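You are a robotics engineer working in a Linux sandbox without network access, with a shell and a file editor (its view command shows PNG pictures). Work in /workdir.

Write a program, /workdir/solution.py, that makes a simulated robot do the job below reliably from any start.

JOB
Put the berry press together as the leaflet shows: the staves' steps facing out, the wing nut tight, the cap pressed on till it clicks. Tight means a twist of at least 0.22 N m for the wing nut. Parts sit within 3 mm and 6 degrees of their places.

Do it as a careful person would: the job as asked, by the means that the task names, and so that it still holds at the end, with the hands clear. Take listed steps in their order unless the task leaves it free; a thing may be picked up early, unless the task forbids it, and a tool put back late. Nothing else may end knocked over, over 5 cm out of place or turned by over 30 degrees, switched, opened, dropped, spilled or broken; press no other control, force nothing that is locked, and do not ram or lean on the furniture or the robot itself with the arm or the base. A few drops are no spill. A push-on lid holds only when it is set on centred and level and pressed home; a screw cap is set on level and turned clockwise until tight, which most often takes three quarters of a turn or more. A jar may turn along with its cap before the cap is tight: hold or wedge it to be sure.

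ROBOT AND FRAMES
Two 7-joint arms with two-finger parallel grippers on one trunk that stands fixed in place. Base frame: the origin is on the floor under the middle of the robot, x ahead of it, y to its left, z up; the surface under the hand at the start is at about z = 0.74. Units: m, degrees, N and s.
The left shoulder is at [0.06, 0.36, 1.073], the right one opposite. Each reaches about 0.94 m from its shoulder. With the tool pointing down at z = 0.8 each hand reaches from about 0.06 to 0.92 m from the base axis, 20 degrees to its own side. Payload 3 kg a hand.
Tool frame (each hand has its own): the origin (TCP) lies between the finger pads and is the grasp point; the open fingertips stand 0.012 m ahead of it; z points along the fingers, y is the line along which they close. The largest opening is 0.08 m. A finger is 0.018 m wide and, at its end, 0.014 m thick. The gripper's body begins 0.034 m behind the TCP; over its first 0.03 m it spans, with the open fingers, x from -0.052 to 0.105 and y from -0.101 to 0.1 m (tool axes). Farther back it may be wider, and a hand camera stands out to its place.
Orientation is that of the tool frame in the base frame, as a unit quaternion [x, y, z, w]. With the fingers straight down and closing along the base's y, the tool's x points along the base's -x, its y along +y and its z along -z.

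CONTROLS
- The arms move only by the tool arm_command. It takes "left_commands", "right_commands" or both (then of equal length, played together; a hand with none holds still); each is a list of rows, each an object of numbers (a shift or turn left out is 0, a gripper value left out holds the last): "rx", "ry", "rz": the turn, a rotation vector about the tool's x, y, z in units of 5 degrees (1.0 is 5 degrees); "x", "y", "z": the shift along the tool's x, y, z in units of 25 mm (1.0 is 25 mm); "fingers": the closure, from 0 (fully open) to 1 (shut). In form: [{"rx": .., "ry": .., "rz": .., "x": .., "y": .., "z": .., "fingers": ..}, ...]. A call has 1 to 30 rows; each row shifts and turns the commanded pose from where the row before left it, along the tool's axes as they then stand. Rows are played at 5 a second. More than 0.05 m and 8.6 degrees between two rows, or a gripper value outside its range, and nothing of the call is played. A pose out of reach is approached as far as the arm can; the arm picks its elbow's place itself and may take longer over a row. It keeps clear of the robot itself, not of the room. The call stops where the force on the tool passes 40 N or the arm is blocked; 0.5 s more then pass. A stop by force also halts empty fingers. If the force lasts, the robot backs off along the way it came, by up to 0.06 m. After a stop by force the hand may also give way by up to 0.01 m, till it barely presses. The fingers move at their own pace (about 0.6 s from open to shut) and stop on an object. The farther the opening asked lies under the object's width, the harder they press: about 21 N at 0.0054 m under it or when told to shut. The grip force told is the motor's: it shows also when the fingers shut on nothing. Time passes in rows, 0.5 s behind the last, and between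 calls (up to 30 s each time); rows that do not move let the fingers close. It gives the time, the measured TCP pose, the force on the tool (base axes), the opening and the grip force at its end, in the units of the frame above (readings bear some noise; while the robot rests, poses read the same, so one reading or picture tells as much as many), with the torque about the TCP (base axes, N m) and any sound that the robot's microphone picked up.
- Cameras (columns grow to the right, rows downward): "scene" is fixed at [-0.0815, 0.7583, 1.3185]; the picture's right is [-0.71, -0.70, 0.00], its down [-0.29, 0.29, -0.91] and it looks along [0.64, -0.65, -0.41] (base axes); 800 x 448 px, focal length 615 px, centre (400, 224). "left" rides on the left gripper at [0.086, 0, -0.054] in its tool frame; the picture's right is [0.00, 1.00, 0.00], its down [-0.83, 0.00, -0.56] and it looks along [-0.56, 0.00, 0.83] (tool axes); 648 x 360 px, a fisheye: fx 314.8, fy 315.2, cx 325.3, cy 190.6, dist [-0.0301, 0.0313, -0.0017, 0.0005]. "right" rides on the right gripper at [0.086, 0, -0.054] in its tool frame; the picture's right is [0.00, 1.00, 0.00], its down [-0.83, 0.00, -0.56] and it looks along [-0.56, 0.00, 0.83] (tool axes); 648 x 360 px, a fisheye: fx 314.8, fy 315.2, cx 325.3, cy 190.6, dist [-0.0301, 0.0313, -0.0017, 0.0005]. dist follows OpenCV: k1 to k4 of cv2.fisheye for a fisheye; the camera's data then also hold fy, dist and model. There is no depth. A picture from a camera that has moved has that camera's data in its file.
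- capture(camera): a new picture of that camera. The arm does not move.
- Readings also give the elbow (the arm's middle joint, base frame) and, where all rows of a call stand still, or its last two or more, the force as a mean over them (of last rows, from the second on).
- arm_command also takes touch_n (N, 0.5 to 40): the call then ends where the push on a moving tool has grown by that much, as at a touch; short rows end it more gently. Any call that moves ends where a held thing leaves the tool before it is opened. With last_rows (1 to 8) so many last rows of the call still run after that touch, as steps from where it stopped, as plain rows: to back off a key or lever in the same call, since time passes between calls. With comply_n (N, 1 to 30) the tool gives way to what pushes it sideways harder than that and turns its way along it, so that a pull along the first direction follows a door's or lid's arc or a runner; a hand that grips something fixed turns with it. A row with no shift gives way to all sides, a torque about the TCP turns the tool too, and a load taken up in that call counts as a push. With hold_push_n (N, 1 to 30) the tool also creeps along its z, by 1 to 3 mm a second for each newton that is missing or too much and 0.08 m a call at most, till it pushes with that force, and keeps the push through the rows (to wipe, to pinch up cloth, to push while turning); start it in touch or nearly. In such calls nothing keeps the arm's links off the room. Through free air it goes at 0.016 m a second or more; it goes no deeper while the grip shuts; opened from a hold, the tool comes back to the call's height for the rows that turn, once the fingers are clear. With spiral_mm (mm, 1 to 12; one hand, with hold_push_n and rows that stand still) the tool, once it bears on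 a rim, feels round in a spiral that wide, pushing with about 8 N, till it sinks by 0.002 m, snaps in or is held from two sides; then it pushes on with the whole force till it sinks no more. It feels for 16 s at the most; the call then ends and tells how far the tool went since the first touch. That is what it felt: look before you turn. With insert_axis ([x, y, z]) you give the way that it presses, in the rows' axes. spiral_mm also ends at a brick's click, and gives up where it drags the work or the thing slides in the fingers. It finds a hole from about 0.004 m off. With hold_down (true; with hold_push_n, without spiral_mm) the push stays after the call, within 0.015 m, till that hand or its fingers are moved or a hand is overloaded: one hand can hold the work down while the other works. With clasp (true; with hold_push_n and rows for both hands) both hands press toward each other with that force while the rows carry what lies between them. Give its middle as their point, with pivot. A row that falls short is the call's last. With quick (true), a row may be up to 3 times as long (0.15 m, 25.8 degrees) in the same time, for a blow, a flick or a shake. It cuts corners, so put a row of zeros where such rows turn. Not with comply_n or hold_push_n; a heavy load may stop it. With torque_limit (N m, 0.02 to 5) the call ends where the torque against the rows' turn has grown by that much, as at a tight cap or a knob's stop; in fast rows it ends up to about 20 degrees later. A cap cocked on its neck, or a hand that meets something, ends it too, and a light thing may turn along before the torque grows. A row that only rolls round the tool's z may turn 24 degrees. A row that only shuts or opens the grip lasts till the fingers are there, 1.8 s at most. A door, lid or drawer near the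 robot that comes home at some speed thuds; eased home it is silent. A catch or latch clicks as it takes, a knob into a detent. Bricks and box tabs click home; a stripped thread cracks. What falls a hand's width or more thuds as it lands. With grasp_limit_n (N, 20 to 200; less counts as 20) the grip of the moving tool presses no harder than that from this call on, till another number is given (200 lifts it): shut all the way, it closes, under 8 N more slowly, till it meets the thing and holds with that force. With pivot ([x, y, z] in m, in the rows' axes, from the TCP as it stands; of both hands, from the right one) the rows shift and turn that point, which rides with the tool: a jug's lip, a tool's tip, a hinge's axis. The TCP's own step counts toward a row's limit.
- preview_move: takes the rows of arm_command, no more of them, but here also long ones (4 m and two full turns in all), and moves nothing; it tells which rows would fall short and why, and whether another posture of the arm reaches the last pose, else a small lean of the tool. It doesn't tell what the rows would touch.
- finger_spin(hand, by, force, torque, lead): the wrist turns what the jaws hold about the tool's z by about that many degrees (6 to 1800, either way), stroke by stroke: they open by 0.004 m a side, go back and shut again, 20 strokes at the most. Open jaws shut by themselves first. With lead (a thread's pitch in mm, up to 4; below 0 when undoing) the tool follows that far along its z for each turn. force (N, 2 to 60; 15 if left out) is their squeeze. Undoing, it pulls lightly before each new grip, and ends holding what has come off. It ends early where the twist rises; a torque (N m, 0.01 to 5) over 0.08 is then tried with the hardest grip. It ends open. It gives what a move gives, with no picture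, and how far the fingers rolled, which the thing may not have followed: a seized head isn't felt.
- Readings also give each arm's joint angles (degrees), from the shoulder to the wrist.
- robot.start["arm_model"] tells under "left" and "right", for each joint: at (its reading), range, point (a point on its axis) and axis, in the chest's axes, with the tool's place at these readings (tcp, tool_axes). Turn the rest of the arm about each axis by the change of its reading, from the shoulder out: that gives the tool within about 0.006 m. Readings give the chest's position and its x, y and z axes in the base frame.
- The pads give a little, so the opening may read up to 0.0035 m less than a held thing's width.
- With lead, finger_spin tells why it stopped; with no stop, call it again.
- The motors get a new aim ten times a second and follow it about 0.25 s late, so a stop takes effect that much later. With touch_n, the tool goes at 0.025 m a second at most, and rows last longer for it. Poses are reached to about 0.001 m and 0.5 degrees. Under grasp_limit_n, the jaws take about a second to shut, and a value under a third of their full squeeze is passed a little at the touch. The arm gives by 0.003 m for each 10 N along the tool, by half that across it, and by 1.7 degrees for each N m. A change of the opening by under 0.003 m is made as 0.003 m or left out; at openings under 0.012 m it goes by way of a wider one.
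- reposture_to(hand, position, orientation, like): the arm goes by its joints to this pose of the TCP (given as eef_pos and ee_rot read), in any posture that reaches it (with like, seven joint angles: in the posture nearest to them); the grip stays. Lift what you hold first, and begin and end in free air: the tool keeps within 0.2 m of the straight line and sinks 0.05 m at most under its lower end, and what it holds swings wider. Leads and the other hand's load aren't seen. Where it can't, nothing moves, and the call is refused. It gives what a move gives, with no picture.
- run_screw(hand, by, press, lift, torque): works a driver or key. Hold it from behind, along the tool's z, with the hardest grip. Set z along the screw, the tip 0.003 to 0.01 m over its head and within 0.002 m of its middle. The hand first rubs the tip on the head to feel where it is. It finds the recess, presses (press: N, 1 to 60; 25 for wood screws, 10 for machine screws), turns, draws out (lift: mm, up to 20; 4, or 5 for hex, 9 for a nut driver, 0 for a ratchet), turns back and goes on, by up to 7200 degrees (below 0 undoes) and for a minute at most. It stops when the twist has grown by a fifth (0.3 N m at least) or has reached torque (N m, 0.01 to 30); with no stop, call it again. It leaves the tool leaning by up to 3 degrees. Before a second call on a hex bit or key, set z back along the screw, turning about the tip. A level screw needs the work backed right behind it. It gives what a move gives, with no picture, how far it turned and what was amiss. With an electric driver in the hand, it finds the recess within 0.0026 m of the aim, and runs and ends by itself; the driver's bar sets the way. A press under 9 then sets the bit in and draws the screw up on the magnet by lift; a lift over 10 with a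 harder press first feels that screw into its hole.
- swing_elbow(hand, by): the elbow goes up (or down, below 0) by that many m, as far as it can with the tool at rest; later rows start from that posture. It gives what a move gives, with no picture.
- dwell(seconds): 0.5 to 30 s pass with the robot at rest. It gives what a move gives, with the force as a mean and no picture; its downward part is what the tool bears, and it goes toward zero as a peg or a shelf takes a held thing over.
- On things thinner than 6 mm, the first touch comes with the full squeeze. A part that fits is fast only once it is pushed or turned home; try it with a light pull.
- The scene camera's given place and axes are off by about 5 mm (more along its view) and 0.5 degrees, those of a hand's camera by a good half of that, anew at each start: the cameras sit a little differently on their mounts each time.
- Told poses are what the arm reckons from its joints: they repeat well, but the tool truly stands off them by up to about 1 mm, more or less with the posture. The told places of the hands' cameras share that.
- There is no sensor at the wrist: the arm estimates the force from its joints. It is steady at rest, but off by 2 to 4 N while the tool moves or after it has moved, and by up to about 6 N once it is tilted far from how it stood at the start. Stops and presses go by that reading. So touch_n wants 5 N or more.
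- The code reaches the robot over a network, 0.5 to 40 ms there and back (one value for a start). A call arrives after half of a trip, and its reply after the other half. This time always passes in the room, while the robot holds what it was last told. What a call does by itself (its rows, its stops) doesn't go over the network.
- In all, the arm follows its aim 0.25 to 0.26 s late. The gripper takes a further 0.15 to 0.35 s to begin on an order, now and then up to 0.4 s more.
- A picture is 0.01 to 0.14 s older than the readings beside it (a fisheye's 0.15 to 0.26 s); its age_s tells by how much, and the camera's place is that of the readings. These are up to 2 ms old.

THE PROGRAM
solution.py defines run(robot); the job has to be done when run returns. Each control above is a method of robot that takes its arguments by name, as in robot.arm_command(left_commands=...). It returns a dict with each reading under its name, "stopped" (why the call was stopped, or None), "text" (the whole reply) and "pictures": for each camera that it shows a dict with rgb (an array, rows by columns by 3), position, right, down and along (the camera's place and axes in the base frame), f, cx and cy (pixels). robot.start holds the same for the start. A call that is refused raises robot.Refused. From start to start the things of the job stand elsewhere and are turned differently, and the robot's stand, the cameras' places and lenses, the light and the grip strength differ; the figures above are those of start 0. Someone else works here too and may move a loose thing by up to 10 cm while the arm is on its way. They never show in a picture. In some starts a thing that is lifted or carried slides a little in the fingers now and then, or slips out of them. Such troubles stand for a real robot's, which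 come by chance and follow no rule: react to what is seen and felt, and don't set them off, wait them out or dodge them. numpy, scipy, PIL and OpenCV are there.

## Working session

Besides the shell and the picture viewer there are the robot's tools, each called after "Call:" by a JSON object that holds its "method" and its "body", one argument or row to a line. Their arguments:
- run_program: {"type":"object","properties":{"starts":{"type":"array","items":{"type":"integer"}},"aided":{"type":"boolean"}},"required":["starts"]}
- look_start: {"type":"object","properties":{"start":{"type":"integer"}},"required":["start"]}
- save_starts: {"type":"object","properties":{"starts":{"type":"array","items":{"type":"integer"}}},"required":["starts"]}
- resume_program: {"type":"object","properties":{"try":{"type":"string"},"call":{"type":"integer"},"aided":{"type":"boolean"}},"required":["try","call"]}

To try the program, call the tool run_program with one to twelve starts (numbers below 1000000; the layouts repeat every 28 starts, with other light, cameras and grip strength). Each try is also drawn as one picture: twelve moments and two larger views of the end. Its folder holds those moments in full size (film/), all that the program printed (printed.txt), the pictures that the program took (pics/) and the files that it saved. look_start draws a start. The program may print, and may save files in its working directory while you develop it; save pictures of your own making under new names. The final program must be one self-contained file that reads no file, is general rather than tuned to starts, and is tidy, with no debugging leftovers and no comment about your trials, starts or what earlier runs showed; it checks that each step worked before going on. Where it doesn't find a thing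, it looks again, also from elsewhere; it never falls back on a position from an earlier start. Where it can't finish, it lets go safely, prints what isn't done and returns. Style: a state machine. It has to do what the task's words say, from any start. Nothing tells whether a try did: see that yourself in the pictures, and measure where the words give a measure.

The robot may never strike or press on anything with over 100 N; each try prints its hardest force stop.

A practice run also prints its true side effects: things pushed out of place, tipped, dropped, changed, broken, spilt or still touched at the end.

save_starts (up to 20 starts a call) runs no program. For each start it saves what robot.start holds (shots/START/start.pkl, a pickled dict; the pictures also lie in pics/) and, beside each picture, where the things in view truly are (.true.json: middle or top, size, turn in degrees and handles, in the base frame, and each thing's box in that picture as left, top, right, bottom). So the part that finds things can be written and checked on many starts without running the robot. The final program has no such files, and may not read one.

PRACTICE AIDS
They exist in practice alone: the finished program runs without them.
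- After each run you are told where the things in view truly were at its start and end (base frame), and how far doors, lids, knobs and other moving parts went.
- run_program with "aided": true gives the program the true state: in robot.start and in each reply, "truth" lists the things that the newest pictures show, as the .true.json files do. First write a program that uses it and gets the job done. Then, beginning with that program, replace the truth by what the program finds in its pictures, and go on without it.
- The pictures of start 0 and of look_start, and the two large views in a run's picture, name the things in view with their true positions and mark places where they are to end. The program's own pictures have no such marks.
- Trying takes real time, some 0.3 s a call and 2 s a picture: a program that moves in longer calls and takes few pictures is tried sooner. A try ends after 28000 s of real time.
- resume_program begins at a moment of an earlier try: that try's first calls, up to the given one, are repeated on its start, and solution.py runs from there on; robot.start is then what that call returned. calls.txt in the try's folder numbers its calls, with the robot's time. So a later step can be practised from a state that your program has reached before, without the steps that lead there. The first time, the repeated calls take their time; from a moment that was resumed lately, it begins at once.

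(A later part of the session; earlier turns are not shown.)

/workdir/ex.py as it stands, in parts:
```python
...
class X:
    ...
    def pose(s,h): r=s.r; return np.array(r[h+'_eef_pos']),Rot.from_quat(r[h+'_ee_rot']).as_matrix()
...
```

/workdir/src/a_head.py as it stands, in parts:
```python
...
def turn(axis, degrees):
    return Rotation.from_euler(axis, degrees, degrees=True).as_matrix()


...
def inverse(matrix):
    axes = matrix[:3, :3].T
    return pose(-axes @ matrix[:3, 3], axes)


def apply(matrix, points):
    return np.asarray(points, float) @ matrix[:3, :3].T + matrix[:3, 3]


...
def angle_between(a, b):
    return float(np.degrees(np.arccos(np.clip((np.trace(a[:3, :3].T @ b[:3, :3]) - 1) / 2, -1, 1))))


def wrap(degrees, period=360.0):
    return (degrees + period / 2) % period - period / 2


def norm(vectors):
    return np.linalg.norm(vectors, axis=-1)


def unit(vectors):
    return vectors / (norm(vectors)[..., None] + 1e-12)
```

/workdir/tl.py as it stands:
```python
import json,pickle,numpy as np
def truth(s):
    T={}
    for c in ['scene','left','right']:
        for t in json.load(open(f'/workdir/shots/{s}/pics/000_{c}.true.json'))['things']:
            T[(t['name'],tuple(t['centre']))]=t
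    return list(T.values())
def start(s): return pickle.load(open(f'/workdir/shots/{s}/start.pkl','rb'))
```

View /workdir/pics/a.png

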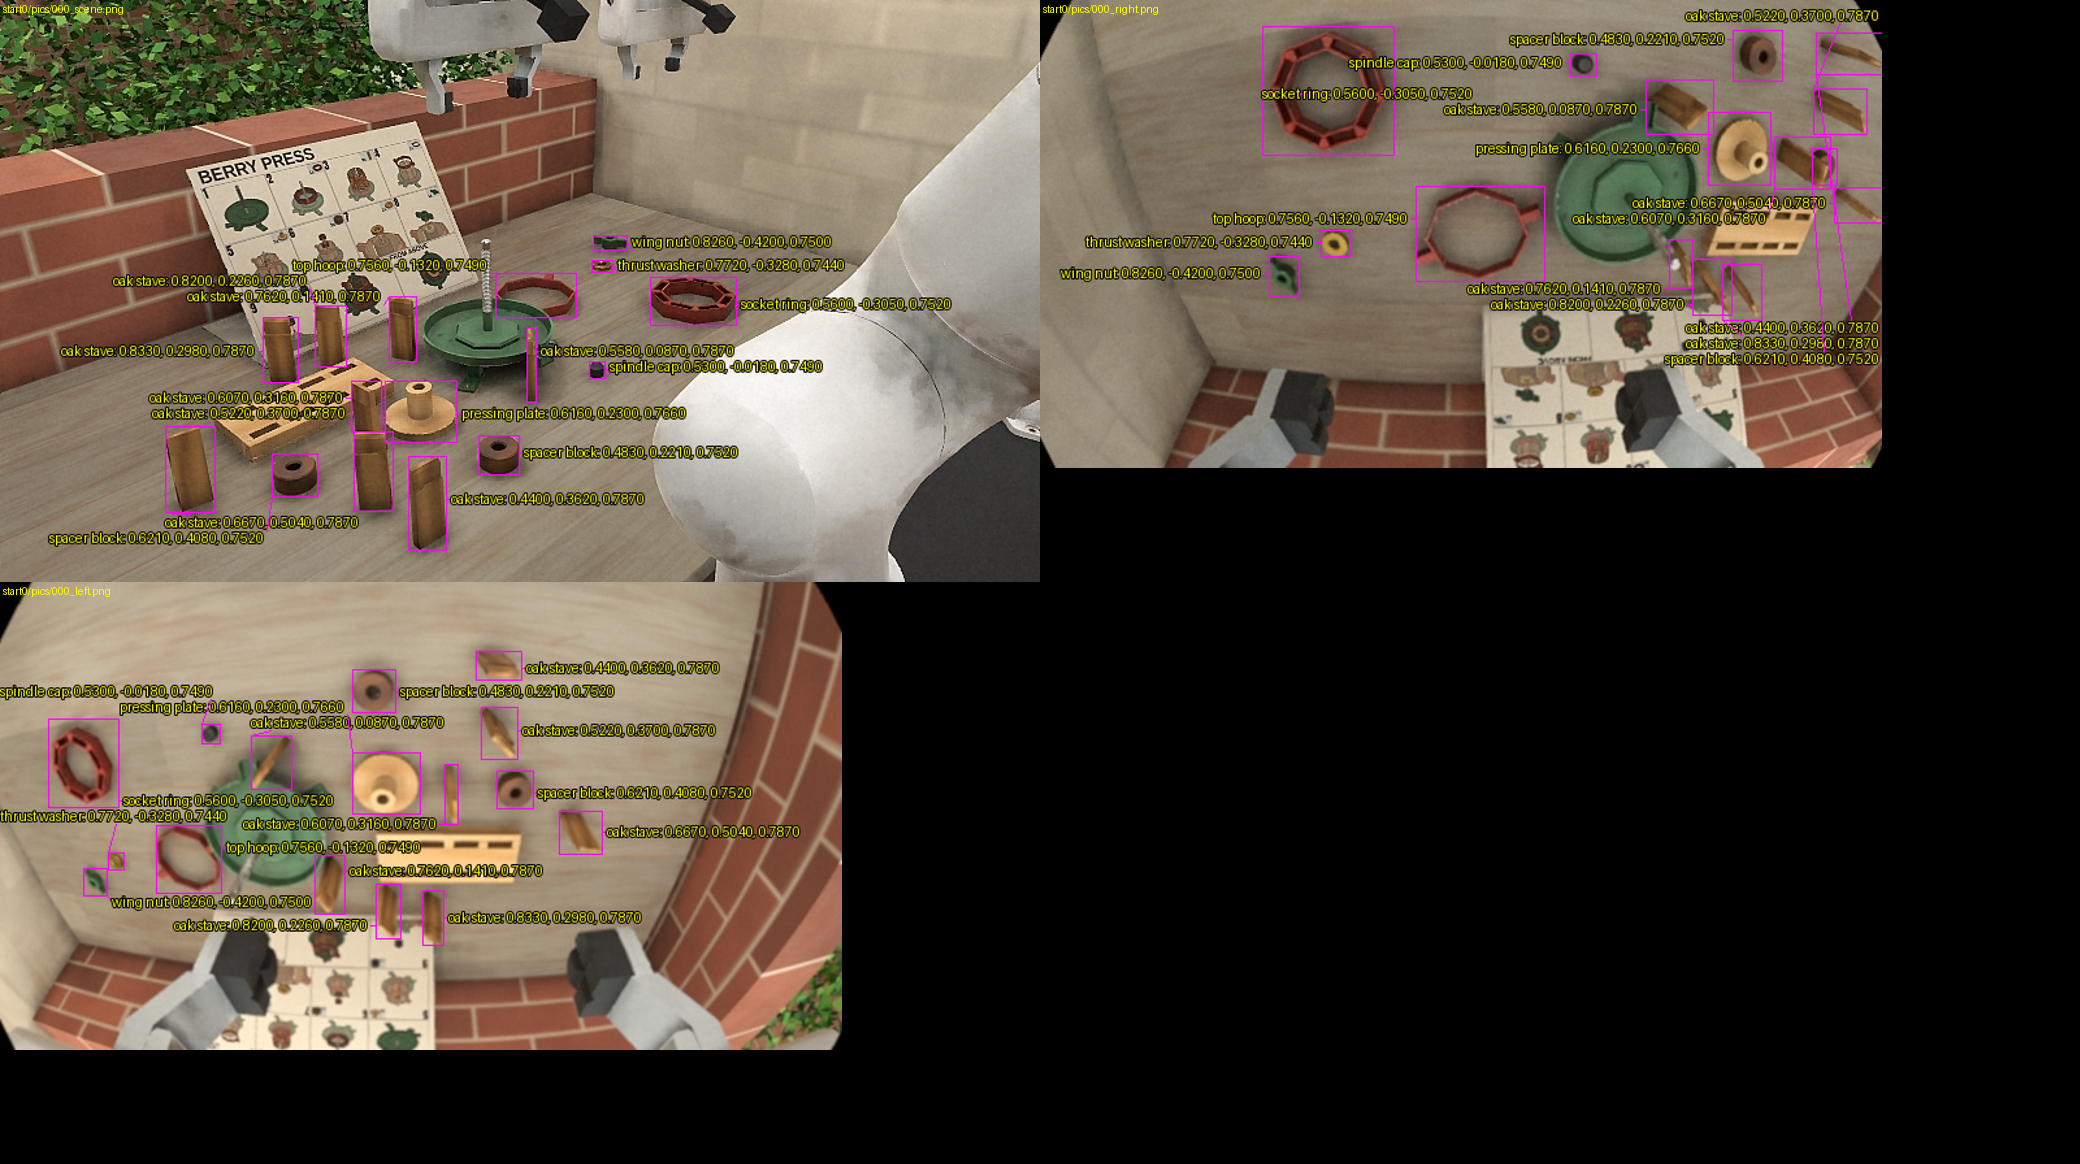

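```bash
cd /workdir; grep -E "^(YAW|P )" runs/008_start0/printed.txt | sed -E 's/F \[.*J/J/' | cut -c1-200; python -c "
import tl,json
s=tl.start(0)
m=s['arm_model']
for h in m:
    print(h, type(m[h]))
    if isinstance(m[h],dict):
        for k,v in m[h].items(): print(k,v)
    else: print(m[h])
"
```

```text
YAW 20 go err [ 0.1  0.2 -0.4] [-0.13  0.09 -0.04] 6.7 None [0.6801 0.0502 1.0996] J [16.3, 26.7, 13.5, 78.0, -6.2, 76.2, 49.9] {}
YAW 40 go err [ 0.  -0.1  0.1] [-0.15  0.07  0.01] 8.2 None [0.68   0.0499 1.1001] J [18.5, 26.4, 10.6, 77.9, -4.8, 76.2, 69.2] {}
YAW 50 go err [0.2 0.4 0. ] [-0.05  0.1  -0.05] 9.5 None [0.6802 0.0504 1.1   ] J [19.5, 26.3, 9.2, 78.0, -4.1, 76.1, 78.8] {}
YAW 60 go err [-0.2  0.  -0.1] [-0.1  -0.06 -0.  ] 10.8 None [0.6798 0.05   1.0999] J [20.6, 26.2, 7.8, 78.0, -3.5, 76.1, 88.5] {}
YAW 70 go err [-0.1  0.2 -0.1] [-0.07  0.09  0.2 ] 12.1 None [0.6799 0.0502 1.0999] J [21.6, 26.2, 6.4, 78.1, -2.8, 76.0, 97.9] {}
YAW 80 go err [-0.2  0.1 -0.1] [-0.07  0.09  0.14] 13.4 None [0.6798 0.0501 1.0999] J [22.7, 26.1, 5.0, 78.1, -2.2, 76.0, 107.7] {}
YAW 60 go err [-0.3 -0.1  0.1] [-0.06  0.1  -0.  ] 14.9 None [0.6797 0.0499 1.1001] J [20.8, 26.2, 7.6, 78.0, -3.3, 76.1, 88.4] {}
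YAW 30 go err [ 0.  -0.3  0.2] [-0.14  0.08 -0.13] 16.6 None [0.68   0.0497 1.1002] J [18.0, 26.5, 11.3, 77.8, -5.1, 76.3, 59.5] {}
YAW 0 go err [0.5 0.1 0.2] [-0.11  0.23  0.  ] 18.3 None [0.6805 0.0501 1.1002] J [15.1, 26.9, 15.2, 77.6, -7.0, 76.6, 30.3] {}
YAW -60 go err [ 0.1 -0.6  0.1] [-0.14  0.21  0.26] 20.8 None [0.6801 0.0494 1.1001] J [9.3, 27.8, 23.0, 77.6, -11.0, 76.9, -27.7] {}
YAW -120 go err [0.1 0.5 0. ] [ 0.26  0.02 -0.  ] 23.3 None [0.6801 0.0505 1.1   ] J [3.3, 29.3, 31.2, 77.6, -15.1, 77.5, -85.5] {}
YAW -160 go err [-0.2 -0.6 -0.3] [ 0.32  0.17 -0.17] 25.2 None [0.6798 0.0494 1.0997] J [-2.2, 31.3, 39.4, 77.4, -20.0, 78.3, -122.6] {}
YAW -180 go err [ 0.2 -0.3 -0.3] [ 0.11 -0.11  0.11] 26.7 None [0.6802 0.0497 1.0997] J [-4.2, 32.3, 42.4, 77.2, -21.6, 78.8, -142.2] {}
YAW -190 go err [ 0.6 -0.4  0.2] [-0.01 -0.11  0.21] 28.0 None [0.6806 0.0496 1.1002] J [-5.1, 32.8, 43.9, 77.0, -22.5, 79.0, -151.8] {}
YAW -200 go err [-0.4 -0.5 -0.2] [0.   0.   0.17] 29.3 None [0.6796 0.0495 1.0998] J [-6.1, 33.1, 45.4, 77.4, -23.4, 79.0, -161.2] {}
YAW -210 go err [-0.2 -0.6  0.1] [0.03 0.11 0.02] 30.6 None [0.6798 0.0494 1.1001] J [-7.1, 33.6, 46.9, 77.3, -24.3, 79.2, -170.6] {}
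YAW -220 go err [ 0.  -0.2 -0.1] [ 0.15  0.07 -0.01] 31.9 None [0.68   0.0498 1.0999] J [-8.0, 34.2, 48.4, 77.3, -25.4, 79.4, -180.2] {}
YAW -200 go err [ 0.1 -0.2  0.1] [0.   0.   0.04] 33.4 None [0.6801 0.0498 1.1001] J [-5.9, 33.0, 45.0, 77.3, -23.2, 78.9, -161.2] {}
YAW -180 go err [ 0.  -0.2  0. ] [ 0.   -0.11  0.11] 34.9 None [0.68   0.0498 1.1   ] J [-3.8, 32.0, 41.8, 77.4, -21.1, 78.6, -142.4] {}
YAW -120 go err [ 0.1 -0.3  0.2] [-0.02  0.26  0.16] 37.5 None [0.6801 0.0497 1.1002] J [2.7, 29.3, 32.1, 77.7, -15.7, 77.3, -85.2] {}
YAW -60 go err [-0.1  0.   0.1] [0.16 0.04 0.  ] 40.0 None [0.6799 0.05   1.1001] J [9.2, 27.7, 23.0, 77.9, -10.7, 76.6, -27.6] {}
YAW 0 go err [-0.1 -0.1  0.2] [ 0.23  0.   -0.11] 42.5 None [0.6799 0.0499 1.1002] J [15.6, 26.5, 14.4, 78.2, -6.4, 75.9, 30.1] {}
YAW 0 40 go err [-0.3 -0.3  0.7] [ -0.08 -19.61   0.22] 44.5 None [0.6797 0.0497 1.1007] J [19.2, 55.5, 15.3, 27.0, -2.8, 116.4, 28.9] {}
YAW 0 -40 go err [ 0.  -0.5 -0.1] [ -0.19 -19.33  -0.18] 47.7 None [0.68   0.0495 1.0999] J [24.1, 10.8, 2.6, 112.8, -90.3, 23.1, 104.4] {}
YAW -45 40 go err [-0.6 -0.1 -0.2] [-10.75 -16.89  -8.47] 51.7 None [0.6794 0.0499 1.0998] J [27.2, 53.1, 15.1, 32.6, -29.4, 115.7, -10.0] {}
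YAW -45 -40 go err [-0.6 -0.4  0.2] [-10.13 -16.66   9.21] 54.8 None [0.6794 0.0496 1.1002] J [-13.9, 16.8, 40.0, 124.3, -10.6, -14.2, -20.2] {}
YAW -90 40 go err [-0.7 -0.4 -0.2] [-16.51  -2.19 -13.73] 58.9 None [0.6793 0.0496 1.0998] J [13.1, 35.9, 36.5, 73.8, -59.4, 95.8, -30.8] {}
YAW -90 -40 go err [-0.3 -0.3 -0.3] [-16.24  -2.24  14.24] 61.8 None [0.6797 0.0497 1.0997] J [-46.2, 41.8, 78.5, 112.5, -14.4, 23.8, -71.2] {}
YAW -135 40 go err [-0.8 -0.2  0.1] [-13.04  13.84 -10.4 ] 65.8 None [0.6792 0.0498 1.1001] J [-2.5, 22.1, 45.4, 102.3, -79.6, 67.3, -51.7] {}
YAW -135 -40 go err [-0.3 -0.3 -0.2] [-12.79  14.    11.27] 68.7 None [0.6797 0.0497 1.0998] J [-30.8, 46.6, 71.8, 85.3, -15.4, 68.3, -106.4] {}
YAW -165 40 go err [-0.4 -0.2  0. ] [-6.1  20.13 -4.74] 72.5 None [0.6796 0.0498 1.1   ] J [-14.7, 16.5, 49.6, 112.2, -94.3, 43.4, -64.5] {}
YAW -165 -40 go err [-0.6 -0.3 -0.3] [-5.54 20.42  5.15] 75.4 None [0.6794 0.0497 1.0997] J [-11.4, 50.9, 62.1, 60.0, -23.5, 96.4, -128.3] {}
P (0.8, 0.3, 1.1) go err [-6.2 -0.3 35.3] [  2.08 -21.67   0.23] 84.2 None [0.7938 0.2997 1.1353] J [-25.0, 24.3, 36.0, 87.8, -18.2, 51.1, 14.5] {}
P (0.85, 0.3, 1.05) go err [ 8.9 -1.3 57.5] [  2.08 -21.67   0.23] 85.5 None [0.8589 0.2987 1.1075] J [-16.6, 39.2, 31.7, 68.3, -23.4, 56.2, 14.6] {}
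P (0.4, 0.2, 1.05) go err [  38.7   -1.5 -105. ] [  2.08 -21.67   0.23] 88.8 None [0.4387 0.1985 0.945 ] J [-10.6, -19.3, 41.7, 165.3, 19.0, 10.1, 13.3] {}
P (0.5, -0.15, 1.1) go err [  9.4   0.  -59.4] [  2.08 -21.67   0.23] 91.7 None [ 0.5094 -0.15    1.0406] J [-77.1, -29.6, 121.6, 105.2, 13.8, 43.1, 42.6] {}
P (0.6, 0.5, 1.1) go err [ 10.7  -0.8 -45.1] [  2.08 -21.67   0.35] 96.1 None [0.6107 0.4992 1.0549] J [-35.2, -3.8, 20.0, 131.9, 16.6, 32.1, -27.8] {}
P (0.68, 0.05, 1.1) go err [ 0.  -0.3  0. ] [  2.08 -21.67   0.23] 99.4 None [0.68   0.0497 1.1   ] J [-10.5, 19.3, 43.2, 100.6, -29.5, 48.1, 45.3] {}
left <class 'dict'>
at [4.56, -31.75, 5.92, 132.35, 3.16, 79.28, 8.98]
range [[-164.0, 164.0], [-99.0, 99.0], [-164.0, 164.0], [6.0, 174.0], [-164.0, 164.0], [-33.0, 179.0], [-209.0, 119.0]]
point [[0.06, 0.36, 0.0], [0.06, 0.36, 0.0], [-0.1057, 0.3732, 0.2687], [-0.0369, 0.3592, 0.3119], [0.3502, 0.2932, 0.3214], [0.3502, 0.2932, 0.3214], [0.4371, 0.2794, 0.2144]]
axis [[0.0, 0.0, -1.0], [0.0796, 0.9968, 0.0], [0.5245, -0.0419, -0.8504], [0.1666, 0.9845, 0.0543], [-0.9704, 0.154, 0.186], [0.1567, 0.9876, 0.0002], [0.0, -0.0002, 1.0]]
slides [False, False, False, False, False, False, False]
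tcp [0.4371, 0.2794, 0.1144]
tool_axes [[-1.0, 0.0007, 0.0], [0.0007, 1.0, 0.0002], [0.0, 0.0002, -1.0]]
right <class 'dict'>
at [18.21, -3.29, 4.78, 110.99, 0.29, 72.28, 22.89]
range [[-164.0, 164.0], [-99.0, 99.0], [-164.0, 164.0], [6.0, 174.0], [-164.0, 164.0], [-33.0, 179.0], [-209.0, 119.0]]
point [[0.06, -0.36, 0.0], [0.06, -0.36, 0.0], [0.0428, -0.3657, 0.3155], [0.1186, -0.3335, 0.3202], [0.4785, -0.181, 0.2819], [0.4785, -0.181, 0.2819], [0.5596, -0.1467, 0.1749]]
axis [[0.0, 0.0, 1.0], [-0.3125, 0.9499, 0.0], [-0.0544, -0.0179, 0.9984], [-0.3905, 0.9206, -0.0048], [0.8775, 0.3707, -0.3044], [-0.3891, 0.9212, 0.0], [0.0, 0.0, -1.0]]
slides [False, False, False, False, False, False, False]
tcp [0.5596, -0.1467, 0.0749]
tool_axes [[-1.0, -0.0002, 0.0], [-0.0002, 1.0, 0.0], [0.0, 0.0, -1.0]]
```

```bash
cd /workdir; cat > t1.py <<'E'
import tl,numpy as np
for s in range(28):
    T=tl.truth(s); out=[]
    n=sum(t['name']=='oak stave' for t in T)
    for t in T:
        c=np.array(t['centre']); d=min(np.hypot(c[0]-.06,c[1]-.36),np.hypot(c[0]-.06,c[1]+.36))
        if d>0.78 or t['tilt']>3: out.append(f"{t['name'].split()[-1]}({c[0]:.2f},{c[1]:.2f} y{t['yaw']:.0f} t{t['tilt']}) {d:.3f}")
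    print(s,len(T),n,'; '.join(out))
E
python t1.py
```

```text
0 16 8 
1 16 8 stave(0.86,0.44 y-163 t0) 0.808; stave(0.82,0.12 y115 t0) 0.799; nut(0.82,0.01 y17 t0) 0.836
2 16 8 stave(0.85,0.31 y111 t0) 0.796; stave(0.84,0.14 y-165 t0) 0.813; block(0.88,0.48 y126 t0) 0.831
3 16 8 stave(0.79,-0.01 y148 t0) 0.814; hoop(0.89,-0.36 y-13 t0) 0.825
4 16 8 stave(0.83,0.25 y-126 t0) 0.782; stave(0.79,0.06 y-159 t0) 0.792; stave(0.83,-0.02 y161 t0) 0.844; stave(0.91,0.35 y37 t0) 0.847; hoop(0.91,-0.38 y27 t0) 0.845; block(0.83,0.17 y-1 t0) 0.792
5 16 8 
6 16 8 stave(0.79,-0.01 y111 t0) 0.807; hoop(0.85,-0.39 y81 t0) 0.790; block(0.92,0.27 y-38 t0) 0.868
7 16 8 stave(0.80,0.07 y27 t0) 0.800; stave(0.85,0.18 y6 t0) 0.811; hoop(0.85,-0.40 y-85 t0) 0.792; block(0.94,0.39 y99 t0) 0.880
8 16 8 stave(0.84,0.06 y-155 t0) 0.833; stave(0.91,0.26 y55 t0) 0.859; block(0.83,0.13 y-26 t0) 0.802; washer(0.82,-0.09 y32 t0) 0.805
9 16 8 stave(0.89,0.33 y48 t0) 0.828; stave(0.77,0.03 y-141 t0) 0.784; stave(0.89,0.24 y-140 t0) 0.842
10 16 8 stave(0.89,0.39 y164 t0) 0.830; stave(0.81,0.12 y-132 t0) 0.785; stave(0.83,0.00 y-115 t0) 0.850
11 16 8 stave(0.84,0.31 y-24 t0) 0.786; stave(0.79,-0.04 y-3 t0) 0.798; stave(0.84,0.10 y115 t0) 0.820
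12 16 8 stave(0.83,0.12 y1 t90) 0.804; hoop(0.91,-0.32 y-154 t0) 0.850; block(0.90,0.39 y42 t0) 0.841
13 16 8 stave(0.88,0.28 y-159 t0) 0.824; hoop(0.94,-0.37 y170 t0) 0.879
14 16 8 stave(0.89,0.28 y176 t0) 0.836; stave(0.79,0.04 y65 t0) 0.801; stave(0.91,0.35 y74 t0) 0.847; stave(0.86,-0.10 y-56 t0) 0.838
15 16 8 stave(0.81,-0.05 y17 t0) 0.815; stave(0.84,0.31 y-168 t0) 0.784; hoop(0.89,-0.28 y155 t0) 0.835
16 16 8 stave(0.87,0.23 y146 t0) 0.823; stave(0.83,0.09 y-98 t0) 0.820; stave(0.77,-0.01 y120 t0) 0.786; stave(0.85,-0.10 y-13 t0) 0.829
17 16 8 stave(0.81,0.04 y-97 t0) 0.810; stave(0.83,0.17 y-109 t0) 0.795; stave(0.90,0.39 y161 t0) 0.841; stave(0.80,-0.07 y-27 t0) 0.791
18 16 8 stave(0.86,0.23 y-16 t0) 0.810; stave(0.84,0.02 y6 t0) 0.851; block(0.79,-0.02 y149 t0) 0.801
19 16 8 block(0.93,0.38 y-57 t0) 0.869
20 16 8 stave(0.83,0.21 y-60 t0) 0.781; stave(0.86,0.28 y161 t0) 0.806; stave(0.77,0.02 y-114 t0) 0.784
21 16 8 stave(0.84,0.28 y-81 t0) 0.787; stave(0.81,0.08 y42 t0) 0.802; stave(0.95,0.34 y179 t0) 0.889; stave(0.83,0.16 y17 t0) 0.792
22 16 8 stave(0.81,-0.03 y-172 t0) 0.822; stave(0.83,0.07 y-33 t0) 0.820; stave(0.82,0.12 y-98 t0) 0.796; hoop(0.89,-0.32 y169 t0) 0.830; block(0.88,0.35 y-155 t0) 0.816
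23 16 8 stave(0.89,0.36 y75 t0) 0.831; stave(0.84,0.29 y118 t0) 0.782; hoop(0.85,-0.31 y33 t0) 0.796; cap(0.79,-0.07 y-147 t0) 0.785
24 16 8 stave(0.82,0.02 y-17 t0) 0.833; stave(0.81,-0.11 y86 t0) 0.792
25 16 8 stave(0.86,0.29 y120 t0) 0.804
26 16 8 stave(0.84,0.20 y36 t0) 0.795; stave(0.81,0.01 y90 t0) 0.827
27 16 8 stave(0.79,0.04 y129 t0) 0.799; stave(0.49,-0.06 y99 t90) 0.525; block(0.85,0.25 y-131 t0) 0.798
```

```bash
cd /workdir; cat > src/c_chain.py <<'E'


# ---------------------------------------------------------------- arm kinematics

DOWN = np.diag([-1.0, 1.0, -1.0])


def tool_axes(yaw, lean=0.0):
    """Fingers down, the camera on the side away from the yaw's direction. A lean above 0 raises the camera."""
    return turn("z", yaw) @ turn("y", lean) @ DOWN


def path_between(start, end, winding=0, count=None, step=0.045, degrees=8.0):
    """Poses on the straight way to the end; winding adds whole turns about the vertical."""
    change = end[:3, :3] @ start[:3, :3].T
    spin = np.degrees(np.arctan2(change[1, 0] - change[0, 1], change[0, 0] + change[1, 1])) + 360 * winding
    rest = Rotation.from_matrix(turn("z", -spin) @ change).as_rotvec()
    if count is None:
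        angle = np.hypot(spin, np.degrees(norm(rest)))
        count = int(np.ceil(max(1, norm(end[:3, 3] - start[:3, 3]) / step, angle / degrees)))
    share = np.arange(1, count + 1)[:, None] / count
    poses = np.tile(np.eye(4), (count, 1, 1))
    poses[:, :3, 3] = start[:3, 3] + share * (end[:3, 3] - start[:3, 3])
    poses[:, :3, :3] = turn("z", share * spin) @ Rotation.from_rotvec(share * rest).as_matrix() @ start[:3, :3]
    return poses


class Chain:
    """One arm's joints. All methods take whole batches of postures (degrees)."""

    def __init__(self, model, chest):
        self.at, self.limits = np.array(model["at"]), np.array(model["range"])
        self.points = apply(chest, model["point"])
        self.axes = unit(np.array(model["axis"])) @ chest[:3, :3].T
        self.tool = chest @ pose(model["tcp"], Rotation.from_matrix(np.transpose(model["tool_axes"])).as_matrix())
        self.skews = np.cross(np.eye(3), self.axes[:, None])
        self.shoulder = self.points[0]

    def forward(self, joints):
        """The tool's poses, and each joint's point and axis."""
        angles = np.radians(joints - self.at)[:, :, None, None]
        turns = np.eye(3) + np.sin(angles) * self.skews + (1 - np.cos(angles)) * (self.skews @ self.skews)
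        carried = np.tile(np.eye(4), (len(joints), 1, 1))
        points, axes = np.empty((2, len(joints), 7, 3))
        for k in range(7):
            rotation = carried[:, :3, :3]
            points[:, k], axes[:, k] = rotation @ self.points[k] + carried[:, :3, 3], rotation @ self.axes[k]
            carried[:, :3, :3] = rotation @ turns[:, k]
            carried[:, :3, 3] = points[:, k] - carried[:, :3, :3] @ self.points[k]
        return carried @ self.tool, points, axes

    def step(self, joints, targets, pull=None):
        """The least change of the joints toward the targets, which is how the arm itself follows its aim."""
        tools, points, axes = self.forward(joints)
        jacobian = np.concatenate([np.cross(axes, tools[:, None, :3, 3] - points), 0.3 * axes], 2)
        turning = Rotation.from_matrix(targets[:, :3, :3] @ tools[:, :3, :3].transpose(0, 2, 1)).as_rotvec()
        error = np.concatenate([targets[:, :3, 3] - tools[:, :3, 3], 0.3 * turning], 1)
        solver = jacobian @ np.linalg.inv(jacobian.transpose(0, 2, 1) @ jacobian + 1e-5 * np.eye(6))
        change = np.degrees((solver @ error[:, :, None])[:, :, 0])
        if pull is not None:
            change += pull - (solver @ jacobian.transpose(0, 2, 1) @ pull[:, :, None])[:, :, 0]
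        change *= np.minimum(1, 20 / (abs(change).max(1, keepdims=True) + 1e-9))
        return joints + change, norm(error)

    def follow(self, joints, paths):
        """The postures along each path, and by how much each misses its pose."""
        postures, misses = [], []
        for targets in paths.transpose(1, 0, 2, 3):
            for _ in range(3):
                joints, miss = self.step(joints, targets)
            postures.append(joints)
            misses.append(miss)
        return np.stack(postures, 1), np.stack(misses, 1)
E
cat > t2.py <<'E'
for f in 'a_head b_shape c_chain'.split(): exec(open(f'/workdir/src/{f}.py').read())
import tl,time
np.set_printoptions(suppress=True,precision=1,linewidth=200)
s=tl.start(0); chest=pose(s['chest position'],np.transpose(s['chest axes']))
print(s['chest axes'],s['arm_model']['left']['tool_axes'])
C=Chain(s['arm_model']['left'],chest); q=C.at[None]; T=C.forward(q)[0][0]
def go(p,yaw,lean=0):
    global q,T
    E=pose(p,tool_axes(yaw,lean)); P=path_between(T,E); Q,m=C.follow(q,P[None]); q=Q[:,-1]; T=E; print(yaw,lean,q[0],m.max()*1000)
p=(0.68,0.05,1.1)
t=time.time()
for yaw in [0,20,40,50,60,70,80,60,30,0,-60,-120,-160,-180,-190,-200,-210,-220,-200,-180,-120,-60,0]: go(p,yaw)
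print(time.time()-t)
E
python t2.py; sed -n 1,3p runs/008_start0/printed.txt | cut -c1-250
```

```text
[[1.0, -0.0002, 0.0], [0.0002, 1.0, 0.0], [0.0, 0.0, 1.0]] [[-1.0, 0.0007, 0.0], [0.0007, 1.0, 0.0002], [0.0, 0.0002, -1.0]]
0 0 [13.4 27.  17.4 78.  -8.  76.2 30.9] 0.03754669538487827
20 0 [15.4 26.7 14.6 78.  -6.7 76.1 50.2] 5.616839870297632e-06
40 0 [17.5 26.5 11.9 78.1 -5.4 76.  69.5] 5.131507691777795e-06
50 0 [18.5 26.4 10.6 78.1 -4.8 76.  79.2] 2.6521494624532957e-06
60 0 [19.5 26.3  9.2 78.1 -4.2 76.  88.8] 2.5502685867831287e-06
70 0 [20.5 26.2  7.9 78.1 -3.6 75.9 98.5] 2.4563889301218675e-06
80 0 [ 21.5  26.2   6.6  78.1  -3.   75.9 108.2] 2.3700765363844204e-06
60 0 [19.5 26.3  9.2 78.1 -4.2 76.  88.8] 3.8003369821319385e-06
30 0 [16.5 26.6 13.3 78.1 -6.1 76.1 59.8] 5.377603852519792e-06
0 0 [13.4 27.  17.3 78.  -8.  76.2 30.9] 6.023452444932942e-06
-60 0 [  7.2  28.1  25.7  77.9 -12.1  76.7 -26.9] 8.351292419444775e-06
-120 0 [  1.   29.9  34.4  77.7 -16.8  77.5 -84.5] 1.2765249691320163e-05
-160 0 [  -3.    31.6   40.5   77.5  -20.3   78.2 -122.7] 1.3140800762544944e-05
-180 0 [  -5.    32.5   43.6   77.4  -22.2   78.7 -141.7] 1.5166742021466098e-05
-190 0 [  -6.    33.1   45.1   77.3  -23.2   79.  -151.2] 8.62251048692678e-06
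-200 0 [  -7.    33.6   46.7   77.2  -24.2   79.2 -160.7] 9.20347547031655e-06
-210 0 [  -7.9   34.2   48.2   77.2  -25.3   79.5 -170.2] 9.782331583794351e-06
-220 0 [  -8.8   34.9   49.8   77.1  -26.3   79.8 -179.6] 1.034748562177781e-05
-200 0 [  -6.9   33.6   46.7   77.2  -24.2   79.2 -160.7] 1.9719375170383365e-05
-180 0 [  -5.    32.5   43.5   77.4  -22.2   78.7 -141.7] 1.8011676749227415e-05
-120 0 [  1.1  29.9  34.3  77.7 -16.7  77.5 -84.5] 2.122503447368196e-05
-60 0 [  7.3  28.1  25.5  77.9 -12.   76.7 -27. ] 1.4410786525667659e-05
0 0 [13.5 26.9 17.1 78.  -7.9 76.2 30.8] 9.84277342214542e-06
0.05422687530517578
go err [0.6 1.1 0.2] [0. 0. 0.] 2.9 None [ 0.4006 -0.3989  1.2002] F [-1.1, 1.3, 1.1] T [-0.03, -0.15, -0.01] op 0.08 0.1 J [7.3, -40.0, -10.0, 135.8, -6.5, 83.8, 0.3] {}
go err [-0.6 -0.2  0.3] [-0.11  0.11  0.  ] 5.2 None [0.6794 0.0498 1.1003] F [2.0, 0.1, 0.5] T [0.18, 0.1, -0.06] op 0.08 0.0 J [14.2, 27.0, 16.3, 77.8, -7.6, 76.4, 30.7] {}
YAW 20 go err [ 0.1  0.2 -0.4] [-0.13  0.09 -0.04] 6.7 None [0.6801 0.0502 1.0996] F [1.3, -0.8, 0.6] T [0.18, 0.21, 0.13] op 0.08 0.0 J [16.3, 26.7, 13.5, 78.0, -6.2, 76.2, 49.9] {}
```

```bash
cd /workdir; cat > ex2.py <<'E'
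import pickle,sys
for f in 'a_head b_shape c_chain'.split(): exec(open(f'/workdir/src/{f}.py').read())
np.set_printoptions(suppress=True,precision=1,linewidth=200)
B=np.array([0.68,0.05,0.74])
OFFS={'left':np.array([0.0007,-0.0004,0]),'right':np.array([0.0004,0.001,0])}
def dirv(a): return np.array([np.cos(np.radians(a)),np.sin(np.radians(a)),0])
class L:
    def __init__(s,robot): s.b=robot; s.r=robot.start; s.n=0; s.truth={}
    def tr(s,name,near=None):
        c=[t for t in s.last if t['name']==name]
        if near is not None: c.sort(key=lambda t:norm(np.array(t['centre'][:2])-near[:2]))
        return c[0] if c else None
class A:
    def __init__(s,l,h):
        s.l=l; s.h=h; s.aim=s.tool
    def __getitem__(s,k): return s.l.r[s.h+'_'+k]
    @property
    def tool(s): return pose(s['eef_pos'],Rotation.from_quat(s['ee_rot']).as_matrix())
    def show(s,tag):
        r=s.l.r; e=s.tool[:3,3]-s.aim[:3,3]; er=np.degrees(Rotation.from_matrix(s.tool[:3,:3]@s.aim[:3,:3].T).as_rotvec())
        print(tag,r['clock'],(r['stopped'] or '')[-60:],s.tool[:3,3]*1000,'e',e*1000,er,'F',s['wrist_force'],'T',s['torque'],'op',s['opening'],s['grasp_force'],'J',np.round(s['joint angles']).astype(int),r.get('heard',''))
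    def play(s,poses,w=None,rest=0,tag='',quiet=False,**kw):
        rows=[]; start=s.aim
        for T in poses:
            d=inverse(s.aim)@T; s.aim=T
            rows.append(dict(zip('x y z rx ry rz'.split(),map(float,np.r_[d[:3,3]/.025,Rotation.from_matrix(d[:3,:3]).as_rotvec(degrees=True)/5]))))
        rows+=[dict(x=0.) for _ in range(rest)]
        if w is not None: rows[0]['fingers']=1-w/.08
        while rows:
            s.l.r=s.l.b.arm_command(**{s.h+'_commands':rows[:30]},**kw); rows=rows[30:]
            if s.l.r['stopped']: break
        if not quiet or s.l.r['stopped']: s.show(tag)
        st=s.l.r['stopped']
        if st or norm(s.tool[:3,3]-s.aim[:3,3])>0.004 or angle_between(s.tool,s.aim)>3 or 'hold_push_n' in kw:
            print('  resync',s.l.r['text'].split('\n')[0][:300]); s.aim=s.tool
        return s.l.r
    def go(s,p=None,yaw=None,lean=0,wind=0,step=0.045,deg=8,**kw):
        T=pose(s.aim[:3,3] if p is None else p,s.aim[:3,:3] if yaw is None else tool_axes(yaw,lean))
        return s.play(path_between(s.aim,T,wind,step=step,degrees=deg),**kw)
    def z(s,z,**kw): return s.go([*s.aim[:2,3],z],**kw)
    def grip(s,w,rest=3,**kw): return s.play([s.aim],w=w,rest=rest,tag='grip',**kw)
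    def cap(s,tag,names=()):
        r=s.l.b.capture(camera=s.h); p=r['pictures'][s.h]; s.l.last=r.get('truth',[])
        pickle.dump(dict(pic=p,truth=r.get('truth'),r={k:v for k,v in s.l.r.items() if k not in('pictures','truth')},hand=s.h),open(f'cap_{s.l.n:03d}_{tag}.pkl','wb')); s.l.n+=1
        for t in s.l.last:
            if t['name'] in names and norm(np.array(t['centre'][:2])-s.tool[:2,3])<0.1: print('  cap',s.l.n-1,t['name'],t['centre'],t['yaw'],t['tilt'],t['foot_top_z'])
E
cat > solution.py <<'E'
import sys; sys.path.insert(0,'/workdir')
from ex2 import *
def run(robot):
    l=L(robot); R=A(l,'right'); Lf=A(l,'left')
    Lf.go([0.35,0.45,1.15])
    c=np.array([0.56,-0.305,0.764])+OFFS['right']; yaw=-31; lean=40
    def g(c,yaw): return c+dirv(yaw-90)*0.0555+dirv(yaw)*0.002-UP*0.0035
    p=g(c,yaw)
    R.go([p[0],p[1],0.9],yaw,lean,w=0.04)
    R.z(0.79,rest=2); R.cap('ring',['socket ring'])
    R.z(p[2],step=0.01,rest=2); R.cap('ring',['socket ring'])
    R.grip(0); R.cap('ring',['socket ring'])
    R.z(0.8,step=0.01,rest=3); R.cap('ring',['socket ring'])
    R.z(0.99,rest=3)
    p=g(B+OFFS['right']+UP*0.059,-45)
    R.go([p[0],p[1],0.99],-45,lean,rest=3); R.cap('ring',['socket ring'])
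    R.z(p[2]+0.015,step=0.02,rest=3,tag='above'); R.cap('ring',['socket ring'])
    R.z(p[2]-0.003,step=0.003,touch_n=6,tag='down'); R.cap('ring',['socket ring'])
    R.grip(0.035); R.cap('ring',['socket ring'])
    R.z(0.99,rest=2); R.cap('ring',['socket ring'])
    R.go([0.4,-0.4,1.15],0,0)
    # staves
    S=[(0.522,0.370,137),(0.607,0.316,-87),(0.44,0.362,178),(0.558,0.087,-135)]
    h=Lf; cur=0
    for (x,y,a),b in zip(S,[-90,-135,45+0,180]):
        # tool x points to stave +x : tool yaw = a+180
        ty=wrap(a+180+40)-40; p=np.array([x,y,0.834])+OFFS['left']
        h.go([*h.aim[:2,3],1.03])
        h.go([x,y,1.03],(cur+ty)/2,w=0.055); h.go([p[0],p[1],0.9],ty,rest=2); h.cap('stave')
        h.z(p[2],step=0.015,rest=2); h.cap('stave')
        h.grip(0); h.z(1.03,rest=2); h.cap('stave',['oak stave'])
        tb=wrap(b+180+70)-70; q=B+OFFS['left']+dirv(b)*0.0555
        h.go([q[0],q[1],1.03],(ty+tb)/2); h.go(yaw=tb); cur=tb
        h.z(0.898,rest=3,tag='above'); h.cap('stave',['oak stave'])
        h.z(0.8835,step=0.003,touch_n=6,rest=2,tag='in'); h.cap('stave',['oak stave'])
        h.grip(0.05); h.cap('stave',['oak stave'])
        h.z(0.95,rest=2); h.cap('stave',['oak stave'])
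E
```

```text
(no output)
```

Call:
{"method": "run_program", "body": {
  "starts": [0],
  "aided": true
}}

```text
start 0: the program ran to its end; ended at 114 s after 98 calls; force stops 0; side effects: none; picture: runs/009_start0/film.png
truly, at the start (base frame, m): socket ring middle [0.56, -0.305, 0.752], turned -166.0 degrees; oak stave middle [0.667, 0.504, 0.787], turned -9.0 degrees; oak stave middle [0.522, 0.37, 0.787], turned 137.0 degrees; oak stave middle [0.607, 0.316, 0.787], turned -87.0 degrees; oak stave middle [0.44, 0.362, 0.787], turned 178.0 degrees; oak stave middle [0.762, 0.141, 0.787], turned 115.0 degrees; oak stave middle [0.82, 0.226, 0.787], turned -51.0 degrees; oak stave middle [0.558, 0.087, 0.787], turned -135.0 degrees; oak stave middle [0.833, 0.298, 0.787], turned 135.0 degrees; top hoop middle [0.756, -0.132, 0.749], turned -64.0 degrees; pressing plate middle [0.616, 0.23, 0.766], turned -90.0 degrees; spacer block middle [0.483, 0.221, 0.752], turned -73.0 degrees; spacer block middle [0.621, 0.408, 0.752], turned 150.0 degrees; thrust washer middle [0.772, -0.328, 0.744], turned -21.0 degrees; wing nut middle [0.826, -0.42, 0.75], turned -157.0 degrees; spindle cap middle [0.53, -0.018, 0.749], turned -145.0 degrees
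truly, at the end (base frame, m): socket ring middle [0.68, 0.05, 0.787], turned -180.0 degrees; oak stave middle [0.667, 0.504, 0.787], turned -9.0 degrees; oak stave middle [0.68, -0.005, 0.827], turned -90.0 degrees; oak stave middle [0.642, 0.011, 0.827], turned -135.0 degrees; oak stave middle [0.719, 0.09, 0.827], turned 45.0 degrees; oak stave middle [0.762, 0.141, 0.787], turned 115.0 degrees; oak stave middle [0.82, 0.226, 0.787], turned -51.0 degrees; oak stave middle [0.625, 0.05, 0.827], turned 180.0 degrees; oak stave middle [0.833, 0.298, 0.787], turned 135.0 degrees; top hoop middle [0.756, -0.132, 0.749], turned -64.0 degrees; pressing plate middle [0.616, 0.23, 0.766], turned -90.0 degrees; spacer block middle [0.483, 0.221, 0.752], turned -73.0 degrees; spacer block middle [0.621, 0.408, 0.752], turned 150.0 degrees; thrust washer middle [0.772, -0.328, 0.744], turned -21.0 degrees; wing nut middle [0.826, -0.42, 0.75], turned -157.0 degrees; spindle cap middle [0.53, -0.018, 0.749], turned -145.0 degrees
4, 0.03] op 0.0552 0.0 J [ 40   6 -12 118   2  57 -17] 
 99.8  [559.6  86.6 899.8] e [ 0.9  0.  -0.2] [ 0.1 -0.1 -0.1] F [1.6, -1.6, 1.8] T [0.28, 0.13, -0.05] op 0.0552 0.1 J [ 50  19 -21 123  10  40  67] 
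 101.8  [559.4  86.4 834.9] e [ 0.7 -0.2  0.9] [-0.1 -0.3 -0.1] F [0.2, 0.2, 3.1] T [0.06, -0.08, 0.08] op 0.0552 0.0 J [ 47  26 -18 123  14  32  64] 
grip 103.5  [559.6  86.5 834.4] e [ 0.9 -0.1  0.4] [-0.  -0.5  0. ] F [0.3, 0.4, 3.5] T [0.02, 0.0, 0.06] op 0.0334 20.3 J [ 47  26 -18 123  14  32  64] 
 105.4  [ 558.9   87.1 1030. ] e [0.2 0.5 0. ] [ 0.3 -0.   0. ] F [1.9, -0.8, -0.8] T [0.1, 0.17, 0.08] op 0.0334 20.6 J [ 50   6 -22 117   2  57  72] 
  cap 32 oak stave [0.558, 0.087, 0.983] -135.0 1 [0.936, 1.031]
 106.5  [ 625.7   49.2 1029.5] e [ 0.5 -0.4 -0.5] [-0.   0.1 -0.1] F [-0.5, -0.1, -0.3] T [0.22, -0.11, -0.07] op 0.0334 21.0 J [ 48  20 -22  99   8  62  46] 
 107.6  [ 625.5   49.  1030. ] e [ 0.3 -0.6  0. ] [0.1 0.  0.2] F [2.0, -1.1, -0.8] T [0.3, 0.15, 0.06] op 0.0334 20.8 J [ 45  20 -18  99   7  62  25] 
above 109.3  [625.9  49.3 897.6] e [ 0.7 -0.3 -0.4] [0.1 0.  0.1] F [1.0, 0.8, 0.6] T [-0.01, 0.06, -0.04] op 0.0334 20.3 J [ 43  30 -16 105  10  47  22] 
  cap 33 oak stave [0.681, -0.006, 0.827] -89.0 0 [0.779, 0.874]
  cap 33 oak stave [0.642, 0.01, 0.827] -134.0 0 [0.779, 0.874]
  cap 33 oak stave [0.625, 0.05, 0.851] -180.0 1 [0.803, 0.899]
in 111.0 ose now lies on the row's line, as far along as the tool got [625.3  49.5 886.1] e [ 0.1 -0.1  2.6] [-0.1 -0.1  0. ] F [2.4, -1.3, 2.2] T [0.23, 0.31, -0.01] op 0.0334 20.8 J [ 43  30 -15 106  11  45  22] 
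  resync clock: 111.0
  cap 34 oak stave [0.68, -0.005, 0.827] -90.0 0 [0.779, 0.874]
  cap 34 oak stave [0.641, 0.011, 0.826] -135.0 0 [0.779, 0.874]
  cap 34 oak stave [0.624, 0.05, 0.839] -180.0 1 [0.792, 0.887]
grip 112.7  [625.3  49.5 886.4] e [0.  0.  0.3] [0. 0. 0.] F [1.1, -1.1, 1.8] T [0.32, 0.22, -0.02] op 0.0504 0.1 J [ 43  30 -15 106  11  45  22] 
  cap 35 oak stave [0.68, -0.005, 0.827] -90.0 0 [0.779, 0.874]
  cap 35 oak stave [0.641, 0.01, 0.827] -135.0 1 [0.779, 0.874]
  cap 35 oak stave [0.625, 0.05, 0.827] 180.0 0 [0.779, 0.874]
 114.0  [625.4  49.1 949.7] e [ 0.1 -0.4 -0.3] [-0.   0.   0.1] F [0.9, -1.7, -0.5] T [0.38, 0.08, 0.06] op 0.0504 0.3 J [ 43  25 -16 104   8  52  24] 
  cap 36 oak stave [0.68, -0.005, 0.827] -90.0 0 [0.779, 0.874]
  cap 36 oak stave [0.642, 0.011, 0.827] -135.0 0 [0.779, 0.874]
  cap 36 oak stave [0.625, 0.05, 0.827] 180.0 0 [0.779, 0.874]
```

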